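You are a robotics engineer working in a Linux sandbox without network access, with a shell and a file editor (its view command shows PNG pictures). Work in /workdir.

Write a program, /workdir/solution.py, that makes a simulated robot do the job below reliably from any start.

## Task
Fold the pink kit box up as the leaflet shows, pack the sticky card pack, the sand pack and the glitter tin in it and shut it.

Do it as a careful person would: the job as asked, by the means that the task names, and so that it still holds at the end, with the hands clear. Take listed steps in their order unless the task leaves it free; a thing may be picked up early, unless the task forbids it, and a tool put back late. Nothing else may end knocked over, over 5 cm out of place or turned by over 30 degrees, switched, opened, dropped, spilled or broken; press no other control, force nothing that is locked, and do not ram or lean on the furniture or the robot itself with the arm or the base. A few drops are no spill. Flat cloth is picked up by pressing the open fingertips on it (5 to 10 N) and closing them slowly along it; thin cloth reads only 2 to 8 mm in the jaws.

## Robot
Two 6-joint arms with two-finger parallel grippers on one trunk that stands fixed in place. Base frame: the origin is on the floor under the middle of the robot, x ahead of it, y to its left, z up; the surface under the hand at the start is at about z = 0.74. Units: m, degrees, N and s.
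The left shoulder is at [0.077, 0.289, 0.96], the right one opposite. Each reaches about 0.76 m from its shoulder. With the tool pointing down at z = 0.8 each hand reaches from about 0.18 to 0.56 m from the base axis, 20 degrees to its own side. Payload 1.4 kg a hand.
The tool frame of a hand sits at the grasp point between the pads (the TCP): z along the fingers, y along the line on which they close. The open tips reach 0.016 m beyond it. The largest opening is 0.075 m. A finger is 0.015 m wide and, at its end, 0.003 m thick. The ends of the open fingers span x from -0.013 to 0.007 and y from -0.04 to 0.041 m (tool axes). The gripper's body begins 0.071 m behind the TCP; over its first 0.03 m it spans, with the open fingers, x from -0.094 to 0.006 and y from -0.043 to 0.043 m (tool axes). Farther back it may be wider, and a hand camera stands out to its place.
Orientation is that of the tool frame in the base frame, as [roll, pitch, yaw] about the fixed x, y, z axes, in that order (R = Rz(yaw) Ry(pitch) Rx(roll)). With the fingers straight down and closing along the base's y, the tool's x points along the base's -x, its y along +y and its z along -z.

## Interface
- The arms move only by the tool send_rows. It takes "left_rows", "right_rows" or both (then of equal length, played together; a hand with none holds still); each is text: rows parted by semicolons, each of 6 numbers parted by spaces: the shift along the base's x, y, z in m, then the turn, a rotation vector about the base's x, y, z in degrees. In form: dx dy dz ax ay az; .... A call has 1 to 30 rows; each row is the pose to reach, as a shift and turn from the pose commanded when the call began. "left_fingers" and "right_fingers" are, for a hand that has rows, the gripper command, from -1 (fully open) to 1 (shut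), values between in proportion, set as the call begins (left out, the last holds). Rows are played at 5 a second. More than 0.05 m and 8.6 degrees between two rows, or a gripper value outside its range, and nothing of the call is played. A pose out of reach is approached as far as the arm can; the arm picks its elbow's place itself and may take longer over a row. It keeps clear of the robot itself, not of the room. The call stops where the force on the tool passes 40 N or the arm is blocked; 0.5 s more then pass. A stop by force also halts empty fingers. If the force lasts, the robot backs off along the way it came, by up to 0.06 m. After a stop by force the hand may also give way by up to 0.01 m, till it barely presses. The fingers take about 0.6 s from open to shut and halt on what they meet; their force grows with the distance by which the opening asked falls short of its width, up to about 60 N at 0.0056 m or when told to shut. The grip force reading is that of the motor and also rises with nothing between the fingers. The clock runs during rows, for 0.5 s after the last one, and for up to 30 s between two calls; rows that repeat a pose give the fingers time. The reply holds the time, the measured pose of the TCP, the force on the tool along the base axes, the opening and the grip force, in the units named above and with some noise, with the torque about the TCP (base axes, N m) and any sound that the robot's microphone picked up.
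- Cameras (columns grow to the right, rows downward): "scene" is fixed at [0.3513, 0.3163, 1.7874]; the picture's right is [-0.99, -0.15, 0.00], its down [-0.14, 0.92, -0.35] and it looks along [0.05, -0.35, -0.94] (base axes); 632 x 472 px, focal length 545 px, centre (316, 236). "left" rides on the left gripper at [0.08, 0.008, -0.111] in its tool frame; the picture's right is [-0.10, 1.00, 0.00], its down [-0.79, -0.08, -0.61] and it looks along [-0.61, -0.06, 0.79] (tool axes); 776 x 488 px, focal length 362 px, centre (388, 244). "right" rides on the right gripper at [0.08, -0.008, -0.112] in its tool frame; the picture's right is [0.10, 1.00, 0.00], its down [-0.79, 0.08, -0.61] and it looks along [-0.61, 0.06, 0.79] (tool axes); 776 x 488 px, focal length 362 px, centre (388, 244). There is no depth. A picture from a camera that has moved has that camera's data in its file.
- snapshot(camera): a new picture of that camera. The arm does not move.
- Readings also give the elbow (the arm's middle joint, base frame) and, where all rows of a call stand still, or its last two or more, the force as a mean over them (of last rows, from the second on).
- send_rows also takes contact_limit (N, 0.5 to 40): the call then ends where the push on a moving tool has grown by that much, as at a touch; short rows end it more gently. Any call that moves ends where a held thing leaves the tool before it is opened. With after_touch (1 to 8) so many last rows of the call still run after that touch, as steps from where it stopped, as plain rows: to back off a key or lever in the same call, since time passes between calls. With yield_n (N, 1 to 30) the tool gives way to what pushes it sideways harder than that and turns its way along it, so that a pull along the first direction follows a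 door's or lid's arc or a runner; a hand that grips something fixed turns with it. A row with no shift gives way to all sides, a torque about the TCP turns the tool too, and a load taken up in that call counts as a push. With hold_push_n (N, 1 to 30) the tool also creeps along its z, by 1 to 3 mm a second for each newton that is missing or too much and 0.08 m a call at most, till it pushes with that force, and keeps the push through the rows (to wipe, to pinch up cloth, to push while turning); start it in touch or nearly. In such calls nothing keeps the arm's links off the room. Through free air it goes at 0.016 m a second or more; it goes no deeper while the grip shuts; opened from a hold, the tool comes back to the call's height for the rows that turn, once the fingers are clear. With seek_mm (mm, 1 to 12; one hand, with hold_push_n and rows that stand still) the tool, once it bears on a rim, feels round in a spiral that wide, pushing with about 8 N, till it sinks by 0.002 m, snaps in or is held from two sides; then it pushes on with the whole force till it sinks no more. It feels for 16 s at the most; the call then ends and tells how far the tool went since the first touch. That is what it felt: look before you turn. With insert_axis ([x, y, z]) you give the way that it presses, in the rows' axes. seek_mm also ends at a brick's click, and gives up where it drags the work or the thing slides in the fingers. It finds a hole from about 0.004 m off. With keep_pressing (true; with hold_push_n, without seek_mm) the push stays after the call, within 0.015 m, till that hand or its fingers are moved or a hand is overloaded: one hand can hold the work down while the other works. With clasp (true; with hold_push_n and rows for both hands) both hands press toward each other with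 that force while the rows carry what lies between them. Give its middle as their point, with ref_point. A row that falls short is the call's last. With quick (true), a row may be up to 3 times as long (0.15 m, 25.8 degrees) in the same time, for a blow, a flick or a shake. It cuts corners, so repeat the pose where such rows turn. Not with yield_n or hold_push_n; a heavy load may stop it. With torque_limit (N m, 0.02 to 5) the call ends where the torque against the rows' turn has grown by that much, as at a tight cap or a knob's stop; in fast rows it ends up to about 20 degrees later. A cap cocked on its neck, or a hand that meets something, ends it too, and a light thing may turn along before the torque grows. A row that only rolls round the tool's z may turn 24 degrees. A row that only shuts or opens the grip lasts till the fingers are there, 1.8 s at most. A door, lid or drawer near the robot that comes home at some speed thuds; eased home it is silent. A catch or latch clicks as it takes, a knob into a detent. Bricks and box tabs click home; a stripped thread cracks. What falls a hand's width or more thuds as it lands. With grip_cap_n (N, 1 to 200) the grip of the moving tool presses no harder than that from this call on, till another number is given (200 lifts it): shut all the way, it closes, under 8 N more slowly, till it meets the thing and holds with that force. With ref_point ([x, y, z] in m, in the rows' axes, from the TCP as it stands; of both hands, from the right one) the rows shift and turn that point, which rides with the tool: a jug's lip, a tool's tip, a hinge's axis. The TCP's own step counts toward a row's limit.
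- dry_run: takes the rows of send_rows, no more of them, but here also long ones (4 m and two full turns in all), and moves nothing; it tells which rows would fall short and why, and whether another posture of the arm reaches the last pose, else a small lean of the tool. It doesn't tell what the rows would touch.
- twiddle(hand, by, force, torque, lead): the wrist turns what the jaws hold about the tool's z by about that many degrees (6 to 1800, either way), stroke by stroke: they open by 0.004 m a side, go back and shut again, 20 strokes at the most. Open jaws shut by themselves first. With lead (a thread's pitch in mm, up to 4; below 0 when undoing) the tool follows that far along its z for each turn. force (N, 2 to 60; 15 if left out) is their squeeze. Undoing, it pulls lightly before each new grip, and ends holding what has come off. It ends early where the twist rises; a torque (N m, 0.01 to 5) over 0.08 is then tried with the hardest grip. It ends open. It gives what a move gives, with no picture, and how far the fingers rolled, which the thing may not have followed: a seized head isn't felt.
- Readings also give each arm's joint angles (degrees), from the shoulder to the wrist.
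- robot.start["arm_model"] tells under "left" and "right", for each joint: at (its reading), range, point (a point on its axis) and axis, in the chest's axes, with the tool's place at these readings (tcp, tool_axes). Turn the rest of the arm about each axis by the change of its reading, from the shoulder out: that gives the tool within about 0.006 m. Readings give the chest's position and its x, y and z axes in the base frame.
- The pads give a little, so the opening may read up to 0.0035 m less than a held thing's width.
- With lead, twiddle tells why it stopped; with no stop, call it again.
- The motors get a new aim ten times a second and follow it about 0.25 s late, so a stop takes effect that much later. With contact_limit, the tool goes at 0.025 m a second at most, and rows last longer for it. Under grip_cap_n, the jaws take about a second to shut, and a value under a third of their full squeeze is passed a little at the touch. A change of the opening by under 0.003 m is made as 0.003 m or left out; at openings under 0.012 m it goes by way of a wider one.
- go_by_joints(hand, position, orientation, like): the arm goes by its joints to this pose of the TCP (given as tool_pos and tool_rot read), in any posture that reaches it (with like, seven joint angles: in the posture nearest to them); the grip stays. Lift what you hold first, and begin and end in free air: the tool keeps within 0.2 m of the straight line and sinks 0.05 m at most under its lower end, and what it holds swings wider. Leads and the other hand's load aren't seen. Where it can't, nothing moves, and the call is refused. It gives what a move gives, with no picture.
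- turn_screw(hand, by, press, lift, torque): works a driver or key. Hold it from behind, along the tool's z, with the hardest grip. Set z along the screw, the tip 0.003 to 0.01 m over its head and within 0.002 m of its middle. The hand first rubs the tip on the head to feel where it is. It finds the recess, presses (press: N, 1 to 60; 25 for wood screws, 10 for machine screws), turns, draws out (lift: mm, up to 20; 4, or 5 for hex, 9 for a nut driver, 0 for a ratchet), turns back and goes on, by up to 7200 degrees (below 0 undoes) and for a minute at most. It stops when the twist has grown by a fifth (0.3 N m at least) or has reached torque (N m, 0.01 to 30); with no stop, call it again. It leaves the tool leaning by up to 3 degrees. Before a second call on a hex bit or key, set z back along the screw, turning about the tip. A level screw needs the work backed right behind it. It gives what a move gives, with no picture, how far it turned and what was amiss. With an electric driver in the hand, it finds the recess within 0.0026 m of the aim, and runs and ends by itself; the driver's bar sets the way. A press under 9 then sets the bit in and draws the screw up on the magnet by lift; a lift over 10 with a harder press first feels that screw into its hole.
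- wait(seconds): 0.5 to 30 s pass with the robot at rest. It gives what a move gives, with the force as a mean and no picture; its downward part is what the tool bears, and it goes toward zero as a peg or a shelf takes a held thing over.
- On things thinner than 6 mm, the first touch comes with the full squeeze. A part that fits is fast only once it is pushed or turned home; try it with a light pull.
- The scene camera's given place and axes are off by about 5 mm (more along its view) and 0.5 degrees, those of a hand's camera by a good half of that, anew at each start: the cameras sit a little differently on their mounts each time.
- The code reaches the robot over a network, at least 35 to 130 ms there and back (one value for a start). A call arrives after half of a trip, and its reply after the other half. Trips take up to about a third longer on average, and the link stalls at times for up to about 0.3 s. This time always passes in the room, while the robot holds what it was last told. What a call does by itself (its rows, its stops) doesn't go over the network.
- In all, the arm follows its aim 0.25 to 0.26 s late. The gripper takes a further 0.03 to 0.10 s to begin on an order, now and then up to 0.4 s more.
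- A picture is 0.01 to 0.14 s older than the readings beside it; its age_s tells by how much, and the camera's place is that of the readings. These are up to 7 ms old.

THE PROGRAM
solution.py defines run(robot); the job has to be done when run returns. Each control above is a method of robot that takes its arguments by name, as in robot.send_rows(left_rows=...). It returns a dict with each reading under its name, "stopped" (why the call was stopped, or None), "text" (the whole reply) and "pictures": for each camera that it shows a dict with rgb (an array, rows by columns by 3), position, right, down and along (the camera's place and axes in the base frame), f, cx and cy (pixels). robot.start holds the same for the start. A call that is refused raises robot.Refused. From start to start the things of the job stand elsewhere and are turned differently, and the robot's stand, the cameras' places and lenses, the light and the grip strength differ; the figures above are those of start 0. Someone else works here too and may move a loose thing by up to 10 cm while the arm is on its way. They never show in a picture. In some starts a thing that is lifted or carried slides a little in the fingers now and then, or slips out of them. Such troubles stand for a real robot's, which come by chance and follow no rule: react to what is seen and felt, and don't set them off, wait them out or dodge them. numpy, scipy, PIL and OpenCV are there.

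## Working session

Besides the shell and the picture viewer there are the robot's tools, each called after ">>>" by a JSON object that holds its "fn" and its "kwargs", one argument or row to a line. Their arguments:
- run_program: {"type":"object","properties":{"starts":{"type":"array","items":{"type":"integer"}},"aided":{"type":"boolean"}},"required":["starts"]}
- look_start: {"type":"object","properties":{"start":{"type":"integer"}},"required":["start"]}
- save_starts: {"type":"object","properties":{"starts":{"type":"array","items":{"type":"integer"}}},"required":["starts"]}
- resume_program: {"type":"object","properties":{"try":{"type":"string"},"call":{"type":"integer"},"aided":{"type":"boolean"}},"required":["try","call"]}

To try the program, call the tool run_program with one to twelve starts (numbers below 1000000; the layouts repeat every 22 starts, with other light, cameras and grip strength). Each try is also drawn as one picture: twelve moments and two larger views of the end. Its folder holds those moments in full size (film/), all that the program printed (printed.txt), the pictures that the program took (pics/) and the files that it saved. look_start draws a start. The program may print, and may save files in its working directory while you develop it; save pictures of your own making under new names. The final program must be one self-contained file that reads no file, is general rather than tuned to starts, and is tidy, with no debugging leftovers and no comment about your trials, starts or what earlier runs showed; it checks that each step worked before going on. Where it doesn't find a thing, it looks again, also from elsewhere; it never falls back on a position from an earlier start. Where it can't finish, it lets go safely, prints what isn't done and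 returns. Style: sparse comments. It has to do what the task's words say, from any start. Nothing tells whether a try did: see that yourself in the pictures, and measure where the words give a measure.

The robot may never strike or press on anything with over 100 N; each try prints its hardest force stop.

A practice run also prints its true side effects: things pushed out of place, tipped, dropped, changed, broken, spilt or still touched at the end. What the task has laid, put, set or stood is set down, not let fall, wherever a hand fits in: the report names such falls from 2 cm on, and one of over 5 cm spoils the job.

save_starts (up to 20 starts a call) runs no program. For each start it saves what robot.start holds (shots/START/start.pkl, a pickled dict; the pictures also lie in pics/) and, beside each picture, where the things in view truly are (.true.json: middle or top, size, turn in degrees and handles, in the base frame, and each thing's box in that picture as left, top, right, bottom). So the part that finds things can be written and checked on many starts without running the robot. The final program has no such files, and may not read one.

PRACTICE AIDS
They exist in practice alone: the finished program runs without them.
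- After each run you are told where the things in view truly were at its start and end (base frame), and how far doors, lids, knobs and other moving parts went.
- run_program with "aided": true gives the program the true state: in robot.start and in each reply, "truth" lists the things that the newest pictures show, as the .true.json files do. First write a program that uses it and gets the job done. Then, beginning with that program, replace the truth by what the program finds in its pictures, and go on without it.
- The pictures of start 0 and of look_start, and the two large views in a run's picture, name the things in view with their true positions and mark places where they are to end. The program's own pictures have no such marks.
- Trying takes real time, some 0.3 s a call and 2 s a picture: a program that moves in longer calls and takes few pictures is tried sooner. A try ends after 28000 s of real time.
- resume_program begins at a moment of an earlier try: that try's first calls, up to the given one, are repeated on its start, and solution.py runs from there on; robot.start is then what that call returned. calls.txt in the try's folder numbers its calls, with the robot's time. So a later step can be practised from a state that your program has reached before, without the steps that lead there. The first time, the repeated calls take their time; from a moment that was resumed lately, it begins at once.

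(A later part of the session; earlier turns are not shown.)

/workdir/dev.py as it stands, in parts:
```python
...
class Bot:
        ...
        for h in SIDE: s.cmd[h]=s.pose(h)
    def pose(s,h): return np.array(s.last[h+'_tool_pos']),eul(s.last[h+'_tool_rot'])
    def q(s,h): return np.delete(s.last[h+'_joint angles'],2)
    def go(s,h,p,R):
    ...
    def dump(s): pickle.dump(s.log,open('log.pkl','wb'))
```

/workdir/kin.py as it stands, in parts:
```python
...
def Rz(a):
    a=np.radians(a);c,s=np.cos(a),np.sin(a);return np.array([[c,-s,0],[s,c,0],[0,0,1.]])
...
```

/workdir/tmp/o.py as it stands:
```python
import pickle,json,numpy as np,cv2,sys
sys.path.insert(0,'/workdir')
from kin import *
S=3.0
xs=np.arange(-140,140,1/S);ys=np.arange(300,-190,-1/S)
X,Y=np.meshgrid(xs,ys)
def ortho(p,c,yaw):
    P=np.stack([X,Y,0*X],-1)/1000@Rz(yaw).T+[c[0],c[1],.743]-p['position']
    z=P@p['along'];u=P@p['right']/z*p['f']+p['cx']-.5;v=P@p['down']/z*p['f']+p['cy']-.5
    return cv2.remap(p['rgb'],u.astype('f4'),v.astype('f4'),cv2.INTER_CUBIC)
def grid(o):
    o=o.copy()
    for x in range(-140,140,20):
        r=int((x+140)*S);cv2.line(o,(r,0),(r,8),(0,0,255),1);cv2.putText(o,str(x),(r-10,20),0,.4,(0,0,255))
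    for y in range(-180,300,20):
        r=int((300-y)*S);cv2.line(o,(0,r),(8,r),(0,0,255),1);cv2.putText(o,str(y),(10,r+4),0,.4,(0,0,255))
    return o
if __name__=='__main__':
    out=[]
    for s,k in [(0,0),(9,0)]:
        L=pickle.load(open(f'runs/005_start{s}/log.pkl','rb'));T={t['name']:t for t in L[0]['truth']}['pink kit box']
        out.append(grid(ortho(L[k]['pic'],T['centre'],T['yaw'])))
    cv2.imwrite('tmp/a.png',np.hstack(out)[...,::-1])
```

View /workdir/tmp/a.png

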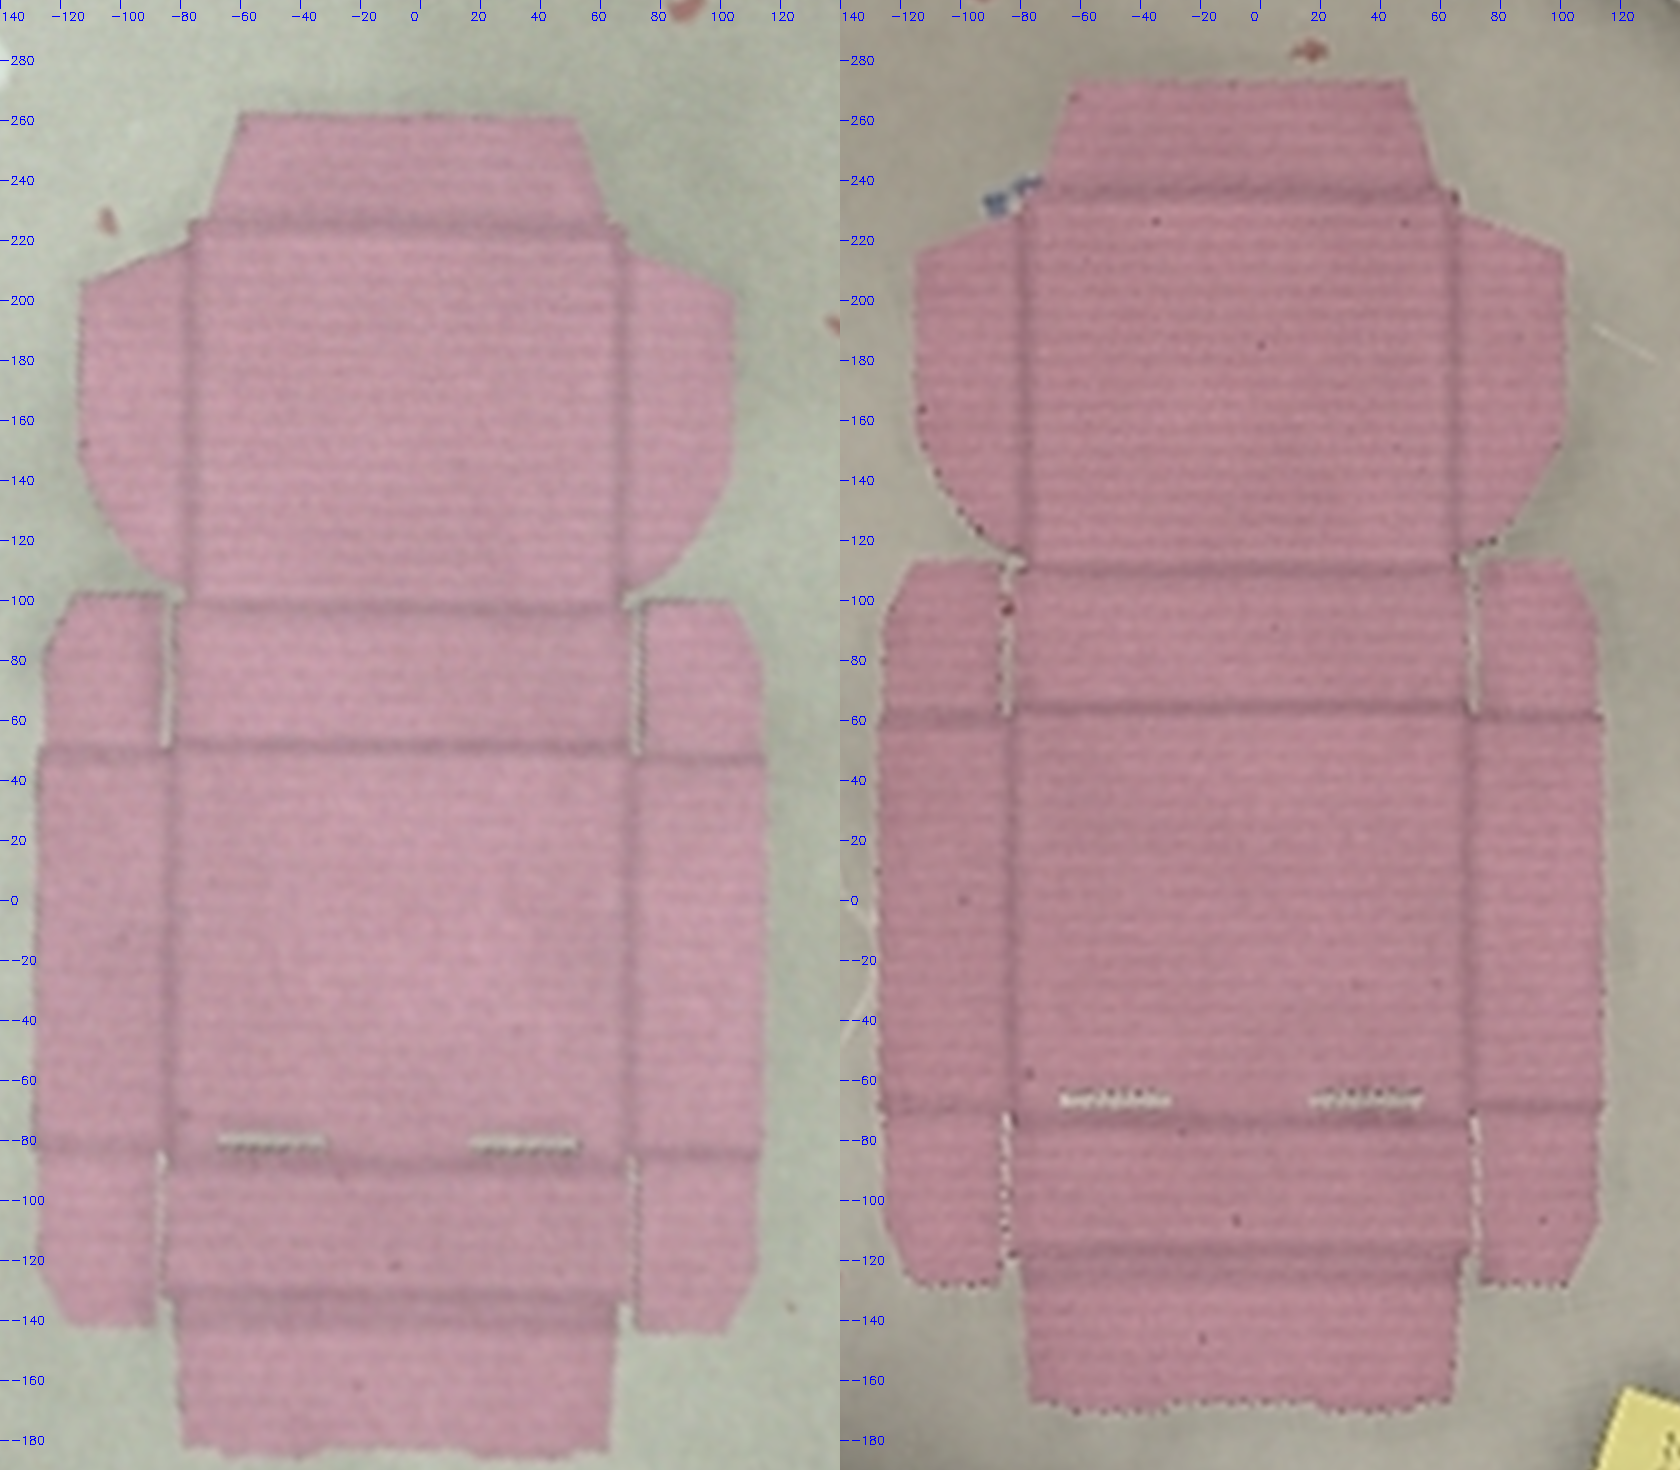

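```bash
cd /workdir; cat > blank.py <<'E'
import numpy as np,cv2
from kin import *
from scipy.ndimage import map_coordinates
from scipy.optimize import least_squares
HALF=[(0,-163.5),(22,-163.5),(25,-166),(57,-166),(60,-163.5),(70.5,-163.5),(73,-121),(73,-114),(76.5,-114),(76.5,-66),(79,-66),(79,-123),(111,-123),(120.5,-105),(120.5,-66),(121.5,-66),(121.5,66),(120.5,66),(120.5,100),(111,116.5),(79,116.5),(79,66),(76.5,66),(76.5,114),(72,114),(72,118),(86,124),(98,138),(106,153),(109,167),(109,222),(72,236),(72,242),(66,242),(56,278),(0,278)]
TOP=.0026
def outline(half=HALF):
    h=np.array(half,float);return np.vstack([h,(h*[-1,1])[::-1][1:-1]])
def samples(step=5):
    o=outline();P=[];N=[]
    for a,b in zip(o,np.roll(o,-1,0)):
        L=np.linalg.norm(b-a)
        if L<9 or (abs(a[0]-b[0])<.1 and 76<abs(a[0])<80): continue
        n=max(1,int((L-4)/step));t=(b-a)/L
        for k in range(n): P.append(a+t*(2+(L-4)*(k+.5)/n));N.append([t[1],-t[0]])
    P=np.array(P);N=np.array(N)
    return np.c_[P/1000,np.full(len(P),TOP)],np.c_[N,np.zeros(len(P))]
def pinkness(rgb):
    f=cv2.GaussianBlur(rgb.astype('f4'),(0,0),.8)+12
    return (f[...,0]+.6*f[...,2]-1.6*f[...,1])/f.sum(-1)
def cam(p): return np.array(p['position'],float),Rot.from_matrix(np.c_[p['right'],p['down'],p['along']]).as_matrix()
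def proj(p,c,C,P):
    q=(P-c)@C;return np.c_[q[:,0]/q[:,2]*p['f']+p['cx']-.5,q[:,1]/q[:,2]*p['f']+p['cy']-.5],q[:,2]
def fit_cam(p,bc,byaw,dbg=False):
    P,N=samples();B=Rz(byaw);P=P@B.T+[bc[0],bc[1],.74];N=N@B.T
    c0,C0=cam(p);pk=pinkness(p['rgb']);g=p['rgb'].astype('f4').mean(-1)
    dark=cv2.dilate((cv2.blur(g,(5,5))<85).astype('u1'),np.ones((5,5)))
    hi=np.percentile(pk[:200],90);lo=np.median(pk[(pk<hi-.05)&(g>100)]);m=np.clip((pk-lo)/(hi-lo),0,1)
    x=np.zeros(6)
    def pose(x): return c0+x[:3]/1000,Rot.from_rotvec(np.radians(x[3:])).as_matrix()@C0
    for rng in [40,30,20,12,8,5,4]:
        c,C=pose(x);u,z=proj(p,c,C,P);T=np.cross(N,[0,0,1]);t=proj(p,c,C,P+T*.001)[0]-u;t/=np.linalg.norm(t,axis=1)[:,None]
        n=np.c_[t[:,1],-t[:,0]];n*=np.sign(((proj(p,c,C,P+N*.001)[0]-u)*n).sum(1))[:,None]
        s=np.arange(-rng-3,rng+3.1,.5);U=u[:,None]+s[None,:,None]*n[:,None]
        v=map_coordinates(m,[U[...,1],U[...,0]],order=1,cval=np.nan);d=map_coordinates(dark,[U[...,1],U[...,0]],order=0)
        gr=np.nan_to_num(v[:,:-6]-v[:,6:],nan=0)*(d[:,6:]==0);k=np.argmax(gr-1e-3*abs(s[3:-3]),1);i=np.arange(len(k))
        ok=(gr[i,k]>.4)&(z>.03)
        w=np.clip(gr-.5*gr[i,k][:,None],0,None)*(abs(np.arange(gr.shape[1])[None]-k[:,None])<6);off=(w*s[3:-3]).sum(1)/(w.sum(1)+1e-9)
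        E=(u+off[:,None]*n)[ok];nn=n[ok];PP=P[ok]
        def res(x): return np.r_[((proj(p,*pose(x),PP)[0]-E)*nn).sum(1),x[:3]/15,x[3:]/5]
        r=least_squares(res,x,loss='cauchy',f_scale=max(.7,rng/6));x=r.x
    e=r.fun[:-6];cov=np.linalg.inv(r.jac.T@r.jac)
    return dict(x=x,pose=pose(x),n=int((abs(e)<1.5).sum()),tot=len(e),rms=np.median(abs(e)),sd=np.sqrt(np.diag(cov)),E=E,nn=nn,P=PP,e=e)
E
cat > tmp/f.py <<'E'
import sys,pickle;sys.path.insert(0,'/workdir')
from blank import *
import o
np.set_printoptions(precision=1,suppress=True,linewidth=200)
acc=[]
for s in [0,16,9]:
    L=pickle.load(open(f'runs/005_start{s}/log.pkl','rb'));T={t['name']:t for t in L[0]['truth']}['pink kit box']
    if s==0: T['yaw']=-17.3
    for l in L:
        p=l['pic'];f=fit_cam(p,T['centre'],T['yaw']);l['fit']=f
        h=l['cam']
        if h!='scene':
            c0,C0=cam(p);c,C=f['pose'];tp=np.array(l['read'][h+'_tool_pos']);dt=(c+C@C0.T@(tp-c0)-tp)*1000
        else: dt=0
        print(s,h,f['n'],f['tot'],'%.2f'%f['rms'],f['x'],dt,f['sd'][:3].max().round(1))
        if f['n']>100 and f['rms']<.6 and h!='scene':
            c,C=f['pose'];q=dict(p,position=c,right=C[:,0],down=C[:,1],along=C[:,2])
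            im=o.ortho(q,T['centre'],T['yaw']).astype('f4')
            W=np.stack([o.X,o.Y,0*o.X],-1)/1000@Rz(T['yaw']).T+[*T['centre'][:2],.743]-c
            w=(-W[...,2]/np.linalg.norm(W,axis=-1)**3)**2*(cv2.erode((cv2.blur(im.mean(-1),(21,21))>95).astype('u1'),np.ones((21,21))))
            acc.append((im*w[...,None],w))
    pickle.dump(L,open(f'tmp/fit{s}.pkl','wb'))
im=(sum(a for a,w in acc)/(sum(w for a,w in acc)[...,None]+1e-9)).astype('u1')
im2=im.copy()
pts=outline();pts=np.c_[(pts[:,0]+140)*3,(300-pts[:,1])*3]
cv2.polylines(im2,[(pts*16).astype('i4')],True,(0,0,255),1,cv2.LINE_AA,4)
cv2.imwrite('tmp/a.png',np.hstack([o.grid(im),im2])[...,::-1])
E
python3 tmp/f.py 2>&1 | head -60
```

```text
0 scene 209 217 0.21 [ 15.    7.5 -20.2   0.    0.1   0.3] 0 9.9
0 left 116 118 0.16 [ 1.9  8.6 -4.9 -1.7  2.5 -0.7] [-1.6  7.3 -0.9] 2.6
0 left 125 125 0.25 [ 0.8  9.7 -5.  -1.9  2.3  0.3] [-1.   7.7 -0.2] 2.3
0 left 198 209 0.28 [ 1.3  0.9 -0.4 -1.7  2.  -0.5] [-1.5 -2.  -2.3] 1.2
0 left 113 134 0.48 [  0.6   8.1 -10.8  -1.6   2.3  -0.2] [ -4.5   4.7 -10.1] 1.8
0 left 60 67 0.30 [ 4.3 19.6  3.5 -3.9  0.4  0.7] [ 3.  11.1  0.2] 5.1
0 left 98 101 0.28 [ 5.3  1.9  1.8 -1.2  2.6  0.8] [ 1.9  2.4 -4.5] 1.3
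0 left 93 93 0.23 [ 8.6  7.9  5.4 -1.8  2.7  0.4] [ 4.2  5.7 -0.7] 3.4
0 left 100 101 0.24 [ 5.7  5.7 -1.4 -0.9  2.3 -0.2] [ 3.2  4.4 -6.4] 1.0
0 left 121 123 0.22 [ 5.   4.4 -3.3 -0.   2.2 -0.6] [ 2.9  3.  -8.1] 1.3
0 left 122 129 0.31 [ 5.   3.9 -0.1 -0.8  2.2 -0.1] [ 3.   2.9 -5.1] 1.1
0 left 86 88 0.25 [-0.5  6.5  1.3 -1.3  1.4  0.7] [-1.6  6.1 -0.1] 1.2
0 left 106 115 0.32 [12.4 10.6  9.9 -2.5  2.8  0.5] [6.9 6.2 6.3] 1.6
0 right 150 150 0.24 [11.3 -1.  -0.8 -0.7 -1.2  3. ] [ 7.   0.5 -1.1] 1.3
0 right 118 123 0.26 [ 7.7 -1.6 -3.4 -0.7 -1.9  2.6] [ 4.4 -0.2 -3.2] 1.5
0 right 57 62 0.37 [ 3.5 10.3 -5.2 -3.   1.5  1.3] [ 1.   5.  -4.8] 6.1
0 right 131 144 0.31 [ 2.6 -6.8 -6.9 -1.5 -0.7  3.3] [ 1.8 -3.3 -6.6] 2.1
0 right 140 144 0.34 [-11.9  -0.5 -11.   -1.3  -2.    3. ] [-6.5 -0.4 -8.6] 1.8
0 right 142 149 0.29 [ 8.3 -2.2 -3.8 -0.9 -1.7  2.6] [ 6.2 -0.2 -3.2] 1.1
0 right 152 167 0.22 [ 7.7 -6.7 -3.3 -1.6 -0.8  2.7] [ 6.1 -3.3 -3.2] 0.9
0 right 119 126 0.26 [ 8.5 -6.8 -2.3 -0.9 -0.6  3.2] [ 5.4 -3.9 -2.7] 1.0
0 right 112 134 0.41 [ 2.9 -6.4 -5.2 -1.3 -1.1  3. ] [ 2.9 -3.8 -4.3] 1.5
0 right 139 149 0.35 [12.   1.4  0.7 -1.5  0.5  3.2] [ 7.5  2.4 -1.6] 2.1
0 right 120 123 0.36 [ 0.3 -5.  -4.6 -1.9  0.3  3. ] [ 1.6 -2.4 -4. ] 1.9
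0 right 115 130 0.24 [ 3.9 -2.1 -2.9 -2.2 -1.   2.5] [ 3.   0.5 -2.6] 1.2
16 scene 11 11 0.06 [-0.   0.3 -0.   0.5 -0.  24.1] 0 15.0
16 left 128 135 0.25 [-0.2 -2.9  1.8  0.7 -1.8  0. ] [ 1.4 -2.3  0.3] 2.2
16 left 134 147 0.26 [-1.  -5.   2.   0.7 -1.7 -0.2] [ 0.5 -4.1 -0.1] 2.7
16 left 72 79 0.17 [  0.4 -15.6   2.7   4.1  -1.5  -0.4] [ 3.2 -7.2  1.1] 2.5
16 left 122 122 0.22 [-5.5 -3.1 -0.6  1.2 -1.6  0.3] [-3.5 -1.3  1.4] 2.0
16 left 110 116 0.23 [-9.  -3.7 -2.2  1.7 -1.5 -0.1] [-5.7 -0.1 -0.5] 2.9
16 left 78 82 0.24 [  0.6 -12.6  -1.4   3.5   0.6   0.6] [-1.4 -4.8  1.5] 7.1
16 left 85 88 0.31 [-6.5  0.4 -4.2  0.8 -1.3 -0.5] [-4.8  0.2 -0.7] 1.6
16 left 111 112 0.32 [-8.  -3.5 -7.4 -0.2 -2.8  0.5] [-2.9 -3.6 -6.2] 3.0
16 left 122 123 0.37 [-1.7 -9.  -4.6  1.5 -1.8  0.2] [ 1.4 -6.3 -3.4] 1.9
16 left 85 94 0.37 [-5.9 -0.  -8.9 -1.3 -2.6 -0.2] [-0.9 -2.7 -6.1] 2.3
16 left 106 109 0.20 [-1.2 -1.2 -2.1  1.2 -1.4 -0.2] [ 0.3 -0.  -1.3] 1.7
16 left 112 115 0.18 [-5.5 -0.4 -4.2  1.  -1.6 -0.3] [-3.8  0.1 -0.7] 1.2
16 right 95 97 0.24 [-4.5  9.6  2.2 -2.1 -2.9  1.3] [-2.3  6.  -2.1] 2.4
16 right 130 136 0.20 [ 2.4  1.1 -2.8 -3.  -2.2  1.1] [ 3.4 -0.2 -2.6] 1.1
16 right 83 86 0.28 [ -9.7   5.9 -12.7  -3.   -2.    3. ] [-1.9  1.  -8.3] 1.8
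16 right 125 131 0.19 [ 1.9 -1.4 -1.5 -2.8 -2.   1.7] [ 2.8 -0.5  0.9] 1.2
16 right 97 106 0.25 [ 2.9  5.4 -1.5 -1.4 -3.   1.6] [ 3.   2.9 -6.1] 2.1
16 right 93 99 0.34 [-1.7  0.8 -7.4 -2.9 -1.4  2. ] [ 0.6 -0.4 -4.9] 2.7
16 right 144 158 0.36 [ 6.2  3.5 -2.  -2.3 -2.8  1.5] [ 6.8  1.8 -4.2] 1.3
16 right 108 114 0.31 [-0.5  9.  -2.4 -2.8 -2.4  2.3] [ 1.1  5.9 -3.7] 1.8
16 right 111 117 0.26 [ 0.9  7.3 -1.3 -3.4 -2.2  1.4] [ 0.6  4.7 -6. ] 1.6
16 right 110 114 0.26 [ 2.6  7.1 -0.5 -3.1 -1.8  2.3] [ 2.4  5.  -2.4] 2.7
16 right 93 102 0.33 [ -8.4   3.4 -14.7  -3.   -2.2   2. ] [ -2.6  -0.8 -10.7] 1.3
16 right 84 87 0.27 [ 2.2 -0.9  1.2 -1.2 -1.9  2.3] [ 1.7 -1.   0.8] 5.2
9 scene 219 220 0.22 [  2.5   2.9 -12.3  -0.2  -0.3  -0.1] 0 13.6
9 left 126 133 0.23 [-3.5  7.4 -2.2 -0.5  1.5  1.9] [-0.4  7.  -1.1] 3.1
9 left 135 144 0.27 [-0.6  8.5  1.7 -0.2  1.4  2. ] [2.2 7.6 2.5] 2.5
9 left 88 111 0.41 [-0.1  6.9  3.7 -0.1  0.2  2.2] [1.  8.6 3.5] 1.0
9 left 135 139 0.24 [-8.4 -0.6  5.4 -0.6  1.1  2.1] [-7.6  2.7  3.9] 2.0
9 left 102 110 0.35 [ 4.6 -0.4 13.2  0.3  2.4  2.3] [-0.6  2.4 10.8] 3.4
9 left 147 161 0.32 [-8.6 11.8 -0.4 -1.7 -0.4  1.9] [-5.7  8.9  1.5] 1.8
9 left 73 83 0.22 [ 7.6 -1.3  8.5  0.2  2.1  2.7] [ 0.5 -0.3  8.3] 3.3
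9 left 82 92 0.24 [-6.1 -1.6  1.3 -0.7  0.1  1.6] [-8.   0.7  0.3] 1.1
9 left 105 111 0.24 [-12.4   8.6  -2.9  -0.3  -0.4   3. ] [-6.1  9.2 -2.2] 3.0
```

View /workdir/tmp/a.png

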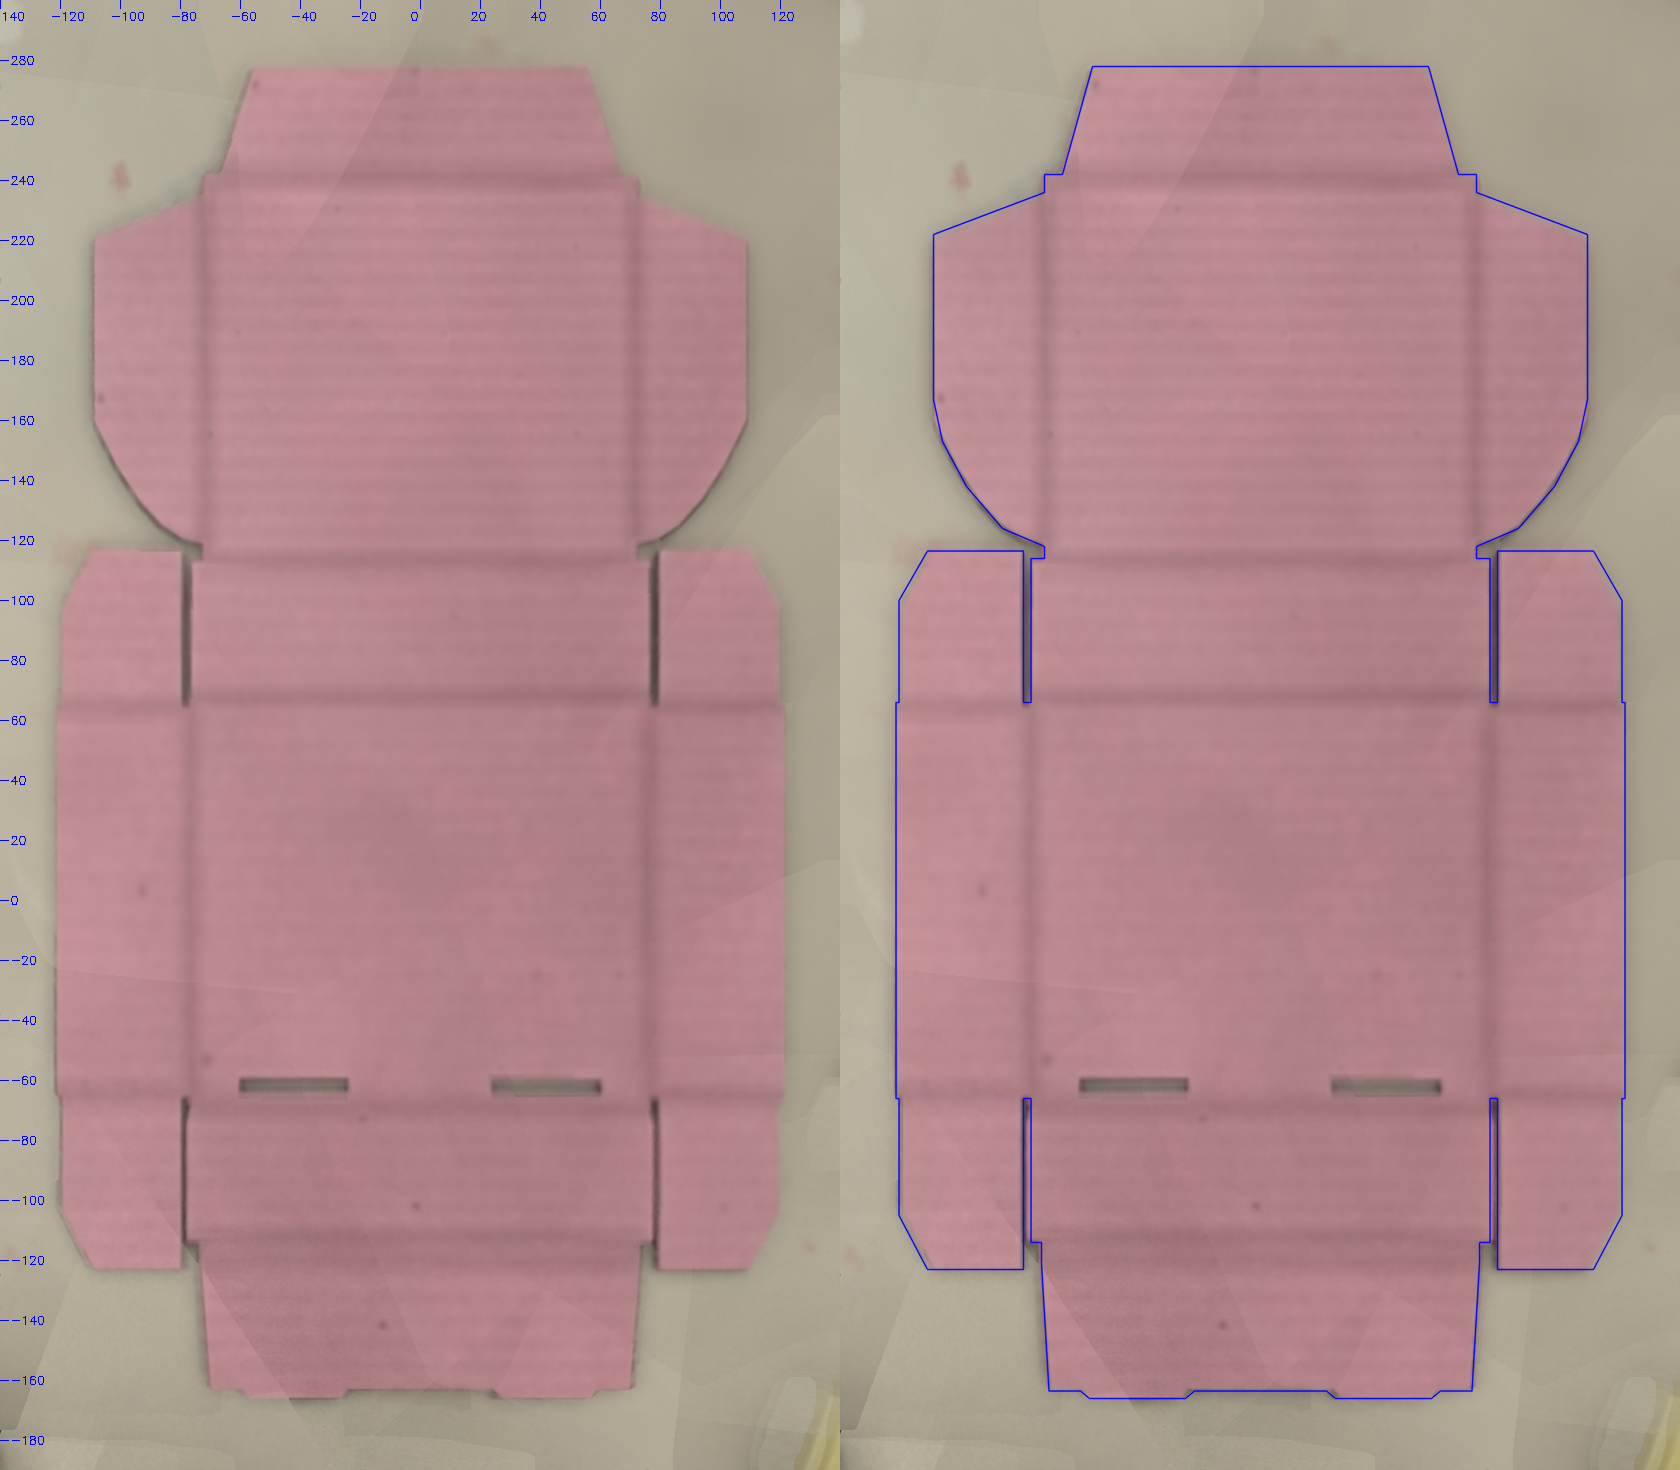

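```bash
cd /workdir; cat > tmp/cal.py <<'E'
import sys,pickle;sys.path.insert(0,'/workdir')
from blank import *
np.set_printoptions(precision=2,suppress=True,linewidth=200)
def chain(h,q):
    s=SIDE[h];b=np.array([.06,.3*s,.96]);P=[b];A=[np.array([0,0,-s*1.])]
    R=Rz(-s*q[0]);sh=b+R@[.02,0,0];P.append(sh);A.append(R[:,1])
    R=R@Ry(q[1]);el=sh+R@[0,0,.264];P.append(el);A.append(R[:,1])
    R=R@Ry(q[2]-90);w1=el+R@[.245,0,.06];P.append(w1);A.append(R[:,1])
    R=R@Ry(q[3]);w=w1+R@[.074,0,0];P.append(w);A.append(s*R[:,2]);m5=w1+R@[.05,0,.03]
    R=R@Rz(s*(q[4]-90));P.append(w);A.append(-s*R[:,0]);R=R@Rx(-s*q[5])
    return np.array(P),np.array(A),w+R@[.1663,0,-.044],R@T0,m5
def grav(h,q):
    P,A,p,R,m5=chain(h,q)
    M=[(1,1.47,(P[1]+P[2])/2),(2,.98,P[2]*.5+P[3]*.5),(3,.47,m5),(4,.4,P[4]+R[:,2]*.01),(5,.7,p-R@[.035,0,.09])]
    t=np.zeros(6)
    for j,m,c in M:
        for i in range(j+1): t[i]+=A[i]@np.cross(c-P[i],[0,0,-9.81*m])
    return t
def mount(h):
    s=SIDE[h];C=Rot.from_matrix(np.array([[-.0974*s,.9952,0],[-.7873,-.0771*s,-.6118],[-.6088,-.0596*s,.791]]).T).as_matrix()
    return np.array([.0803,.0078*s,-.1119]),C
D=[]
for s in [0,16,9]:
    L=pickle.load(open(f'tmp/fit{s}.pkl','rb'))
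    for h in SIDE:
        prev=np.array([-40,10,90,76,90,-40.])
        for l in L:
            if l['cam']!=h: continue
            f=l['fit'];q=np.delete(l['read'][h+'_joint angles'],2);ok=abs(f['e'])<1.5
            q=ik(h,np.array(l['read'][h+'_tool_pos']),Rot.from_euler('xyz',l['read'][h+'_tool_rot'],degrees=True).as_matrix())*.5+q*.5
            D.append(dict(s=s,h=h,q=q,dq=np.sign(q-prev),g=grav(h,q),p=l['pic'],P=f['P'][ok],E=f['E'][ok],n=f['nn'][ok],f=f));prev=q
keys=sorted({(d['s'],d['h']) for d in D})
def campose(d,x,mode):
    k=keys.index((d['s'],d['h']));y=x[k*12:k*12+12];g=x[72:]
    dq=y[:6]+g[:6]*d['g']+(g[6:12]*d['dq'] if mode>=2 else 0)+(g[12:18]*np.tanh(d['g']/.05) if mode>=3 else 0)
    if mode==0: dq=y[:6]
    p,R=fk(d['h'],d['q']+dq);m,C=mount(d['h'])
    return p+R@(m+y[6:9]/1000),R@Rot.from_rotvec(np.radians(y[9:])).as_matrix()@C
def res(x,mode):
    r=[((proj(d['p'],*campose(d,x,mode),d['P'])[0]-d['E'])*d['n']).sum(1)[::2]*.3 for d in D]
    return np.concatenate(r+[x[:72]/np.tile([2]*6+[3]*3+[.3]*3,6),x[72:]/2])
if __name__=='__main__':
  for mode in [0,1,2,3]:
    r=least_squares(res,np.zeros(90),args=(mode,));x=r.x
    print(mode,np.std(r.fun[:-90])/.3);print(x[:72].reshape(6,12));print(x[72:].reshape(3,6))
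    E=[]
    for d in D:
        c,C=campose(d,x,mode);c1,C1=d['f']['pose'];t=np.array([0,-.03,.15])
        if d['f']['sd'][:3].max()<2.2: E.append((c+C@t-c1-C1@t)*1000)
    print(np.std(E,0),np.abs(E).max(0))
E
python3 tmp/cal.py
```

```text
0 1.9117384433557902
[[-1.49  1.05 -0.22  0.48 -2.79 -0.44 -2.62 -3.16 -4.26  0.17 -0.1   0.07]
 [ 0.12  1.21 -1.32  0.75 -0.28 -3.21 -3.35 -1.87 -0.27  0.55 -0.03 -0.03]
 [-0.69  0.62 -0.    0.08 -0.65  1.59  3.93  1.2  -7.45 -0.28 -0.14 -0.06]
 [-0.38  1.08 -1.96  4.42  1.91 -4.18 -2.96 -1.89 10.68 -0.13  0.76 -0.05]
 [ 0.21  0.32  0.12 -0.74  0.79 -0.47 -0.06  0.85 -0.73 -0.45 -0.31 -0.01]
 [ 1.22  0.24  0.12 -0.78  2.73 -1.55 -1.64 -1.62  3.35  0.17 -0.08  0.  ]]
[[0. 0. 0. 0. 0. 0.]
 [0. 0. 0. 0. 0. 0.]
 [0. 0. 0. 0. 0. 0.]]
[2.37 1.81 2.08] [5.96 4.81 5.58]
1 1.7756337378064333
[[-1.43  0.93 -0.97  0.57 -2.78 -0.46 -2.44 -2.21 -2.34  0.26 -0.19  0.05]
 [ 0.15  1.01 -1.84  0.69 -0.19 -3.17 -3.23 -2.25  1.03  0.42 -0.04 -0.02]
 [-0.61  0.68 -0.89  0.24 -0.55  1.54  4.8   3.23 -6.49 -0.01 -0.24 -0.1 ]
 [-0.42  0.73 -2.22  4.2   1.84 -4.16 -3.14 -1.97 11.95 -0.14  0.82 -0.05]
 [ 0.22  0.5  -0.98 -0.38  0.81 -0.55  0.91  1.99  0.21 -0.31 -0.44 -0.03]
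 [ 1.27  0.14 -0.47 -0.78  2.75 -1.48 -1.65 -1.43  3.91  0.27 -0.1  -0.  ]]
[[-0.    0.01  0.07  0.62  0.25  0.95]
 [ 0.    0.    0.    0.    0.    0.  ]
 [ 0.    0.    0.    0.    0.    0.  ]]
[2.43 1.99 2.03] [7.11 5.08 5.25]
2 1.7190247445177074
[[-1.48  0.67 -0.76  0.3  -2.79 -0.51 -2.44 -2.43 -2.83  0.31 -0.22  0.06]
 [ 0.2   0.73 -1.8   0.64 -0.06 -3.07 -3.28 -1.94  1.    0.41 -0.03 -0.02]
 [-0.5   0.48 -1.01  0.27 -0.37  1.59  4.38  3.59 -6.62  0.09 -0.19 -0.11]
 [-0.47  0.65 -2.37  4.18  1.81 -4.2  -2.93 -2.02 11.34 -0.17  0.77 -0.05]
 [ 0.32  0.28 -1.04 -0.36  0.98 -0.52  0.58  2.31  0.09 -0.19 -0.4  -0.04]
 [ 1.23 -0.06 -0.52 -0.76  2.7  -1.53 -1.74 -1.43  4.17  0.27 -0.14 -0.  ]]
[[ 0.    0.03  0.08  0.61  0.14  1.01]
 [-0.03 -0.05  0.02  0.03 -0.04 -0.02]
 [ 0.    0.    0.    0.    0.    0.  ]]
[2.39 1.93 2.05] [7.01 5.04 5.97]
3 1.696891622310807
[[-1.49  0.28  0.33  0.19 -2.8  -0.5  -2.29 -2.68 -3.24  0.28 -0.24  0.07]
 [ 0.2   0.37 -0.7   0.47 -0.08 -3.05 -3.08 -1.86  0.47  0.43 -0.05 -0.02]
 [-0.49  0.14 -0.04  0.25 -0.34  1.6   5.17  4.24 -6.8   0.18 -0.3  -0.12]
 [-0.48  0.3  -1.35  4.13  1.8  -4.22 -2.76 -2.07 11.11 -0.19  0.73 -0.05]
 [ 0.32 -0.13  0.13 -0.56  0.99 -0.52  0.89  2.68 -0.53 -0.16 -0.44 -0.05]
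 [ 1.23 -0.44  0.52 -0.84  2.68 -1.54 -1.73 -1.48  3.81  0.28 -0.15 -0.  ]]
[[-0.    0.02  0.09  0.42 -0.35  0.06]
 [-0.03 -0.06  0.01  0.02 -0.04 -0.  ]
 [ 0.    0.51 -1.12  0.17  0.08  0.15]]
[2.34 1.94 2.06] [7.57 5.22 5.82]
```

```bash
cd /workdir; cat > tmp/cal2.py <<'E'
import sys;sys.path.insert(0,'/workdir/tmp')
from cal import *
def dtool(d):
    c,C=d['f']['pose'];m,M=mount(d['h']);R=C@M.T;return c-R@m,R
for k in keys[:4]:
    print(k)
    for d in D:
        if (d['s'],d['h'])!=k: continue
        p,R=dtool(d);q=ik(d['h'],p,R)
        if q is not None: print(d['q'].round(0),(q-d['q']),d['f']['sd'][:3].max().round(1),d['g'][1:].round(1))
E
python3 tmp/cal2.py
```

```text
(0, 'left')
[ 26.  30.  84.  40.  64. -63.] [-1.75  0.59 -0.91  2.43 -3.42 -1.24] 2.6 [10.   5.8  0.8  0.2  0. ]
[ 27.  41.  66.  57.  65. -71.] [-1.63  0.26 -0.31  1.72 -2.97 -0.69] 2.3 [11.2  5.6  0.6  0.2  0. ]
[ 27.   6. 109.  36.  95.  -3.] [-0.78  0.78 -0.79  1.04 -2.79 -0.09] 1.2 [ 6.8  5.8  0.8 -0.   0. ]
[ 39.  39.  65.  58. 113. -74.] [-0.88 -1.1   2.84 -0.96 -2.84 -0.28] 1.8 [11.   5.7  0.6 -0.3  0. ]
[ 8. 50. 64. 63. 76. 93.] [-2.54  0.53  0.39 -0.4  -3.84 -1.83] 5.1 [11.8  5.2  0.2  0.2 -0. ]
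[ 41.  60.  51.  65. 124.  69.] [-1.16  2.04 -3.47  2.47 -2.54 -0.31] 1.3 [12.6  5.3  0.2 -0.3  0. ]
[ 31.  42.  54.  72. 107.  88.] [-1.9   2.26 -4.04  2.96 -3.1  -1.04] 3.4 [11.2  5.5  0.5 -0.1 -0. ]
[ 42.  56.  59.  43. 108.  47.] [-1.27  1.51 -1.8   1.28 -2.53 -0.58] 1.0 [12.7  5.7  0.7 -0.1 -0. ]
[ 49.  30.  86.  30. 104.  42.] [-1.15  1.41 -0.98  0.88 -2.31 -0.7 ] 1.3 [10.3  5.9  1.  -0.1 -0. ]
[ 40.  35.  82.  37. 110.  56.] [-1.21  1.29 -1.54  1.33 -2.34 -0.41] 1.1 [10.6  5.8  0.8 -0.1 -0. ]
[25. 70. 33. 51. 77. 19.] [-0.98 -1.02  2.24 -0.49 -1.73  0.47] 1.2 [13.9  5.8  0.7  0.1 -0. ]
[13. 52. 59. 59. 70. 48.] [-1.78  4.39 -8.44  6.63 -3.18 -0.97] 1.6 [12.1  5.4  0.4  0.2 -0. ]
(0, 'right')
[ 11.  31.  84.  52.  69. -48.] [ 0.35  1.15 -1.67  0.48  0.19 -2.94] 1.3 [ 9.8  5.5  0.5  0.2 -0. ]
[ 18.  55.  44.  70.  60. -28.] [ 0.39  1.02 -1.6   0.41  0.68 -2.77] 1.5 [12.4  5.5  0.4  0.3 -0. ]
[ 8. 49. 83. 31. 70. 87.] [ 1.49  2.02 -4.25  4.37  2.74 -0.55] 6.1 [11.5  5.1  0.6  0.2 -0. ]
[31. 44. 55. 66. 89. 24.] [ 0.2   0.44  0.51 -0.77  0.75 -3.35] 2.1 [11.5  5.6  0.5  0.  -0. ]
[ 11.  12. 105.  46.  66.  88.] [ 0.66 -0.86  2.64 -2.29  0.88 -2.92] 1.8 [ 7.3  5.5  0.6  0.3 -0. ]
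[ 12.  39.  80.  49.  66. -21.] [ 0.46  0.96 -1.2  -0.15  0.7  -2.52] 1.1 [10.7  5.3  0.4  0.2 -0. ]
[ 13.  23. 117.  14.  77.   5.] [-0.03  1.34 -1.57  0.5   0.39 -3.24] 0.9 [ 8.2  4.9  0.8  0.1 -0. ]
[26. 48. 64. 56. 79. -1.] [-0.13  1.64 -2.43  1.37  0.24 -3.49] 1.0 [11.7  5.5  0.4  0.1 -0. ]
[19. 50. 64. 54. 78. 20.] [ 0.22  0.83 -0.84  0.07  1.   -3.05] 1.5 [11.9  5.4  0.4  0.1 -0. ]
[ 25.  37.  82.  46. 100. -37.] [ 0.43  2.06 -2.91  1.39  0.31 -2.99] 2.1 [10.5  5.4  0.5 -0.1  0. ]
[ 18.  15. 113.  28.  89.  61.] [ 0.09  1.38 -1.42  1.02  0.4  -3.26] 1.9 [ 7.6  5.4  0.8  0.1 -0. ]
[16. 38. 89. 26. 76. 16.] [ 0.74  0.91 -1.39  0.77  1.3  -2.65] 1.2 [10.7  5.5  0.8  0.1 -0. ]
(9, 'left')
[ 19.  -0. 122.  35.  61. -70.] [-1.43  0.06 -0.03  0.74 -0.74  0.94] 3.1 [5.5 5.5 0.7 0.2 0. ]
[ 18.  18. 101.  49.  63. -80.] [-1.33  0.47 -1.36  1.73 -0.45  0.9 ] 2.5 [8.  5.4 0.5 0.2 0. ]
[32. 62. 50. 74. 72. 21.] [-1.21 -2.19  3.59 -1.57 -0.35  0.94] 1.0 [12.5  4.9 -0.1  0.2 -0. ]
[ 21.   8. 107.  36.  92.  -7.] [-0.21 -1.2   0.1   1.91  0.02  2.04] 2.0 [ 7.   5.8  0.8 -0.   0. ]
[ 3. 47. 58. 73. 63. 53.] [-0.36  0.74 -3.59  4.27  0.2   2.12] 3.4 [11.5  5.3  0.2  0.3 -0. ]
[ 42.  41.  61.  62. 114. -71.] [-0.54 -3.25  4.86 -2.45 -0.63  1.71] 1.8 [11.2  5.6  0.5 -0.3  0. ]
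[ 4. 60. 46. 73. 76. 89.] [ 0.03  1.47 -4.68  4.63  0.11  2.85] 3.3 [12.6  5.3  0.2  0.2 -0. ]
[ 34.  46.  78.  49. 124.  61.] [ 0.23 -1.35  2.14  0.02 -0.46  2.22] 1.1 [11.2  5.1  0.3 -0.3  0. ]
[ 42.  30.  83.  51.  82. -38.] [-0.19 -2.76  4.75 -2.8   0.8   2.67] 3.0 [9.8 5.6 0.5 0.  0. ]
[ 45.  46.  54.  69. 105.  -3.] [-0.42 -2.09  3.47 -1.15  0.04  2.06] 2.6 [11.6  5.5  0.4 -0.1  0. ]
[ 29.  44.  50.  74. 106.  86.] [-0.23 -2.68  4.04 -1.13 -0.93  2.21] 2.9 [11.4  5.5  0.5 -0.1 -0. ]
[38. 44. 75. 38. 98. -1.] [-0.27 -1.14  1.92  0.08  0.24  2.1 ] 2.8 [11.5  5.6  0.7 -0.1  0. ]
(9, 'right')
[ 56.  52.  60.  71.  91. -26.] [-1.91  5.67 -9.08  8.35  1.59 -6.24] 2.3 [11.8  5.1  0.  -0.  -0. ]
[39. 37. 60. 75. 89. -8.] [-1.28  5.78 -7.63  6.66  1.44 -5.2 ] 2.2 [10.5  5.4  0.3 -0.   0. ]
[ 49.  44.  80.  37. 111.  37.] [-1.13  3.37 -4.1   4.91  1.33 -5.41] 0.9 [11.3  5.4  0.6 -0.2  0. ]
[ 61.  26.  97.  55. 120.  84.] [-1.97  3.32 -2.59  2.92  2.02 -6.18] 1.0 [ 8.7  5.   0.2 -0.2  0. ]
[ 39.  56.  45.  58.  84. -66.] [-0.2   5.76 -8.99  7.8   2.51 -3.89] 1.3 [12.9  5.8  0.7  0.   0. ]
[ 33.  26. 104.  22.  85.  12.] [-0.38  3.63 -4.07  5.34  1.65 -4.72] 0.9 [ 9.1  5.4  0.8  0.1 -0. ]
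[ 50.  36.  80.  41. 114.  24.] [-0.91  3.29 -3.39  4.22  1.43 -5.41] 1.2 [10.7  5.7  0.7 -0.2  0. ]
[ 28.  24. 100.  46.  63. -73.] [-0.16  3.85 -3.7   4.27  1.9  -3.92] 0.8 [8.6 5.2 0.4 0.2 0. ]
[ 33.  15. 108.  38.  75. -27.] [-0.63  4.23 -3.87  4.61  1.55 -4.96] 1.1 [ 7.6  5.4  0.6  0.1 -0. ]
[ 26.  54.  45.  65.  61. -19.] [ -0.05   9.37 -16.82  12.77   2.1   -4.69] 1.4 [12.5  5.6  0.5  0.2 -0. ]
[ 19.  30. 116.  13.  74.  99.] [ 1.65  2.81 -3.3   3.91  4.93 -3.73] 2.1 [ 8.7  4.4  0.7  0.2 -0. ]
[41. 45. 53. 66. 92. 34.] [-0.32  5.01 -7.13  6.8   1.89 -4.45] 2.0 [11.6  5.6  0.5  0.  -0. ]
```

```bash
cd /workdir; python3 - <<'E'
import sys,pickle
from blank import *
L=pickle.load(open('tmp/fit0.pkl','rb'))
out=[]
for k,(x0,y0) in [(6,(300,0)),(8,(480,0)),(18,(200,0))]:
    p=L[k]['pic'];f=L[k]['fit']
    im=p['rgb'][y0:y0+150,x0:x0+280];pk=pinkness(p['rgb'])[y0:y0+150,x0:x0+280]
    a=cv2.resize(im,None,fx=3.3,fy=3.3,interpolation=cv2.INTER_NEAREST)
    b=cv2.resize(np.clip(pk*1500+30,0,255).astype('u1'),None,fx=3.3,fy=3.3,interpolation=cv2.INTER_NEAREST);b=np.dstack([b]*3)
    for e in f['E']: cv2.circle(b,tuple(((e-[x0,y0]+.5)*3.3).astype(int)),1,(255,0,0),-1)
    out.append(np.hstack([a,b]))
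cv2.imwrite('tmp/a.png',np.vstack(out)[...,::-1])
E
```

```text
(no output)
```

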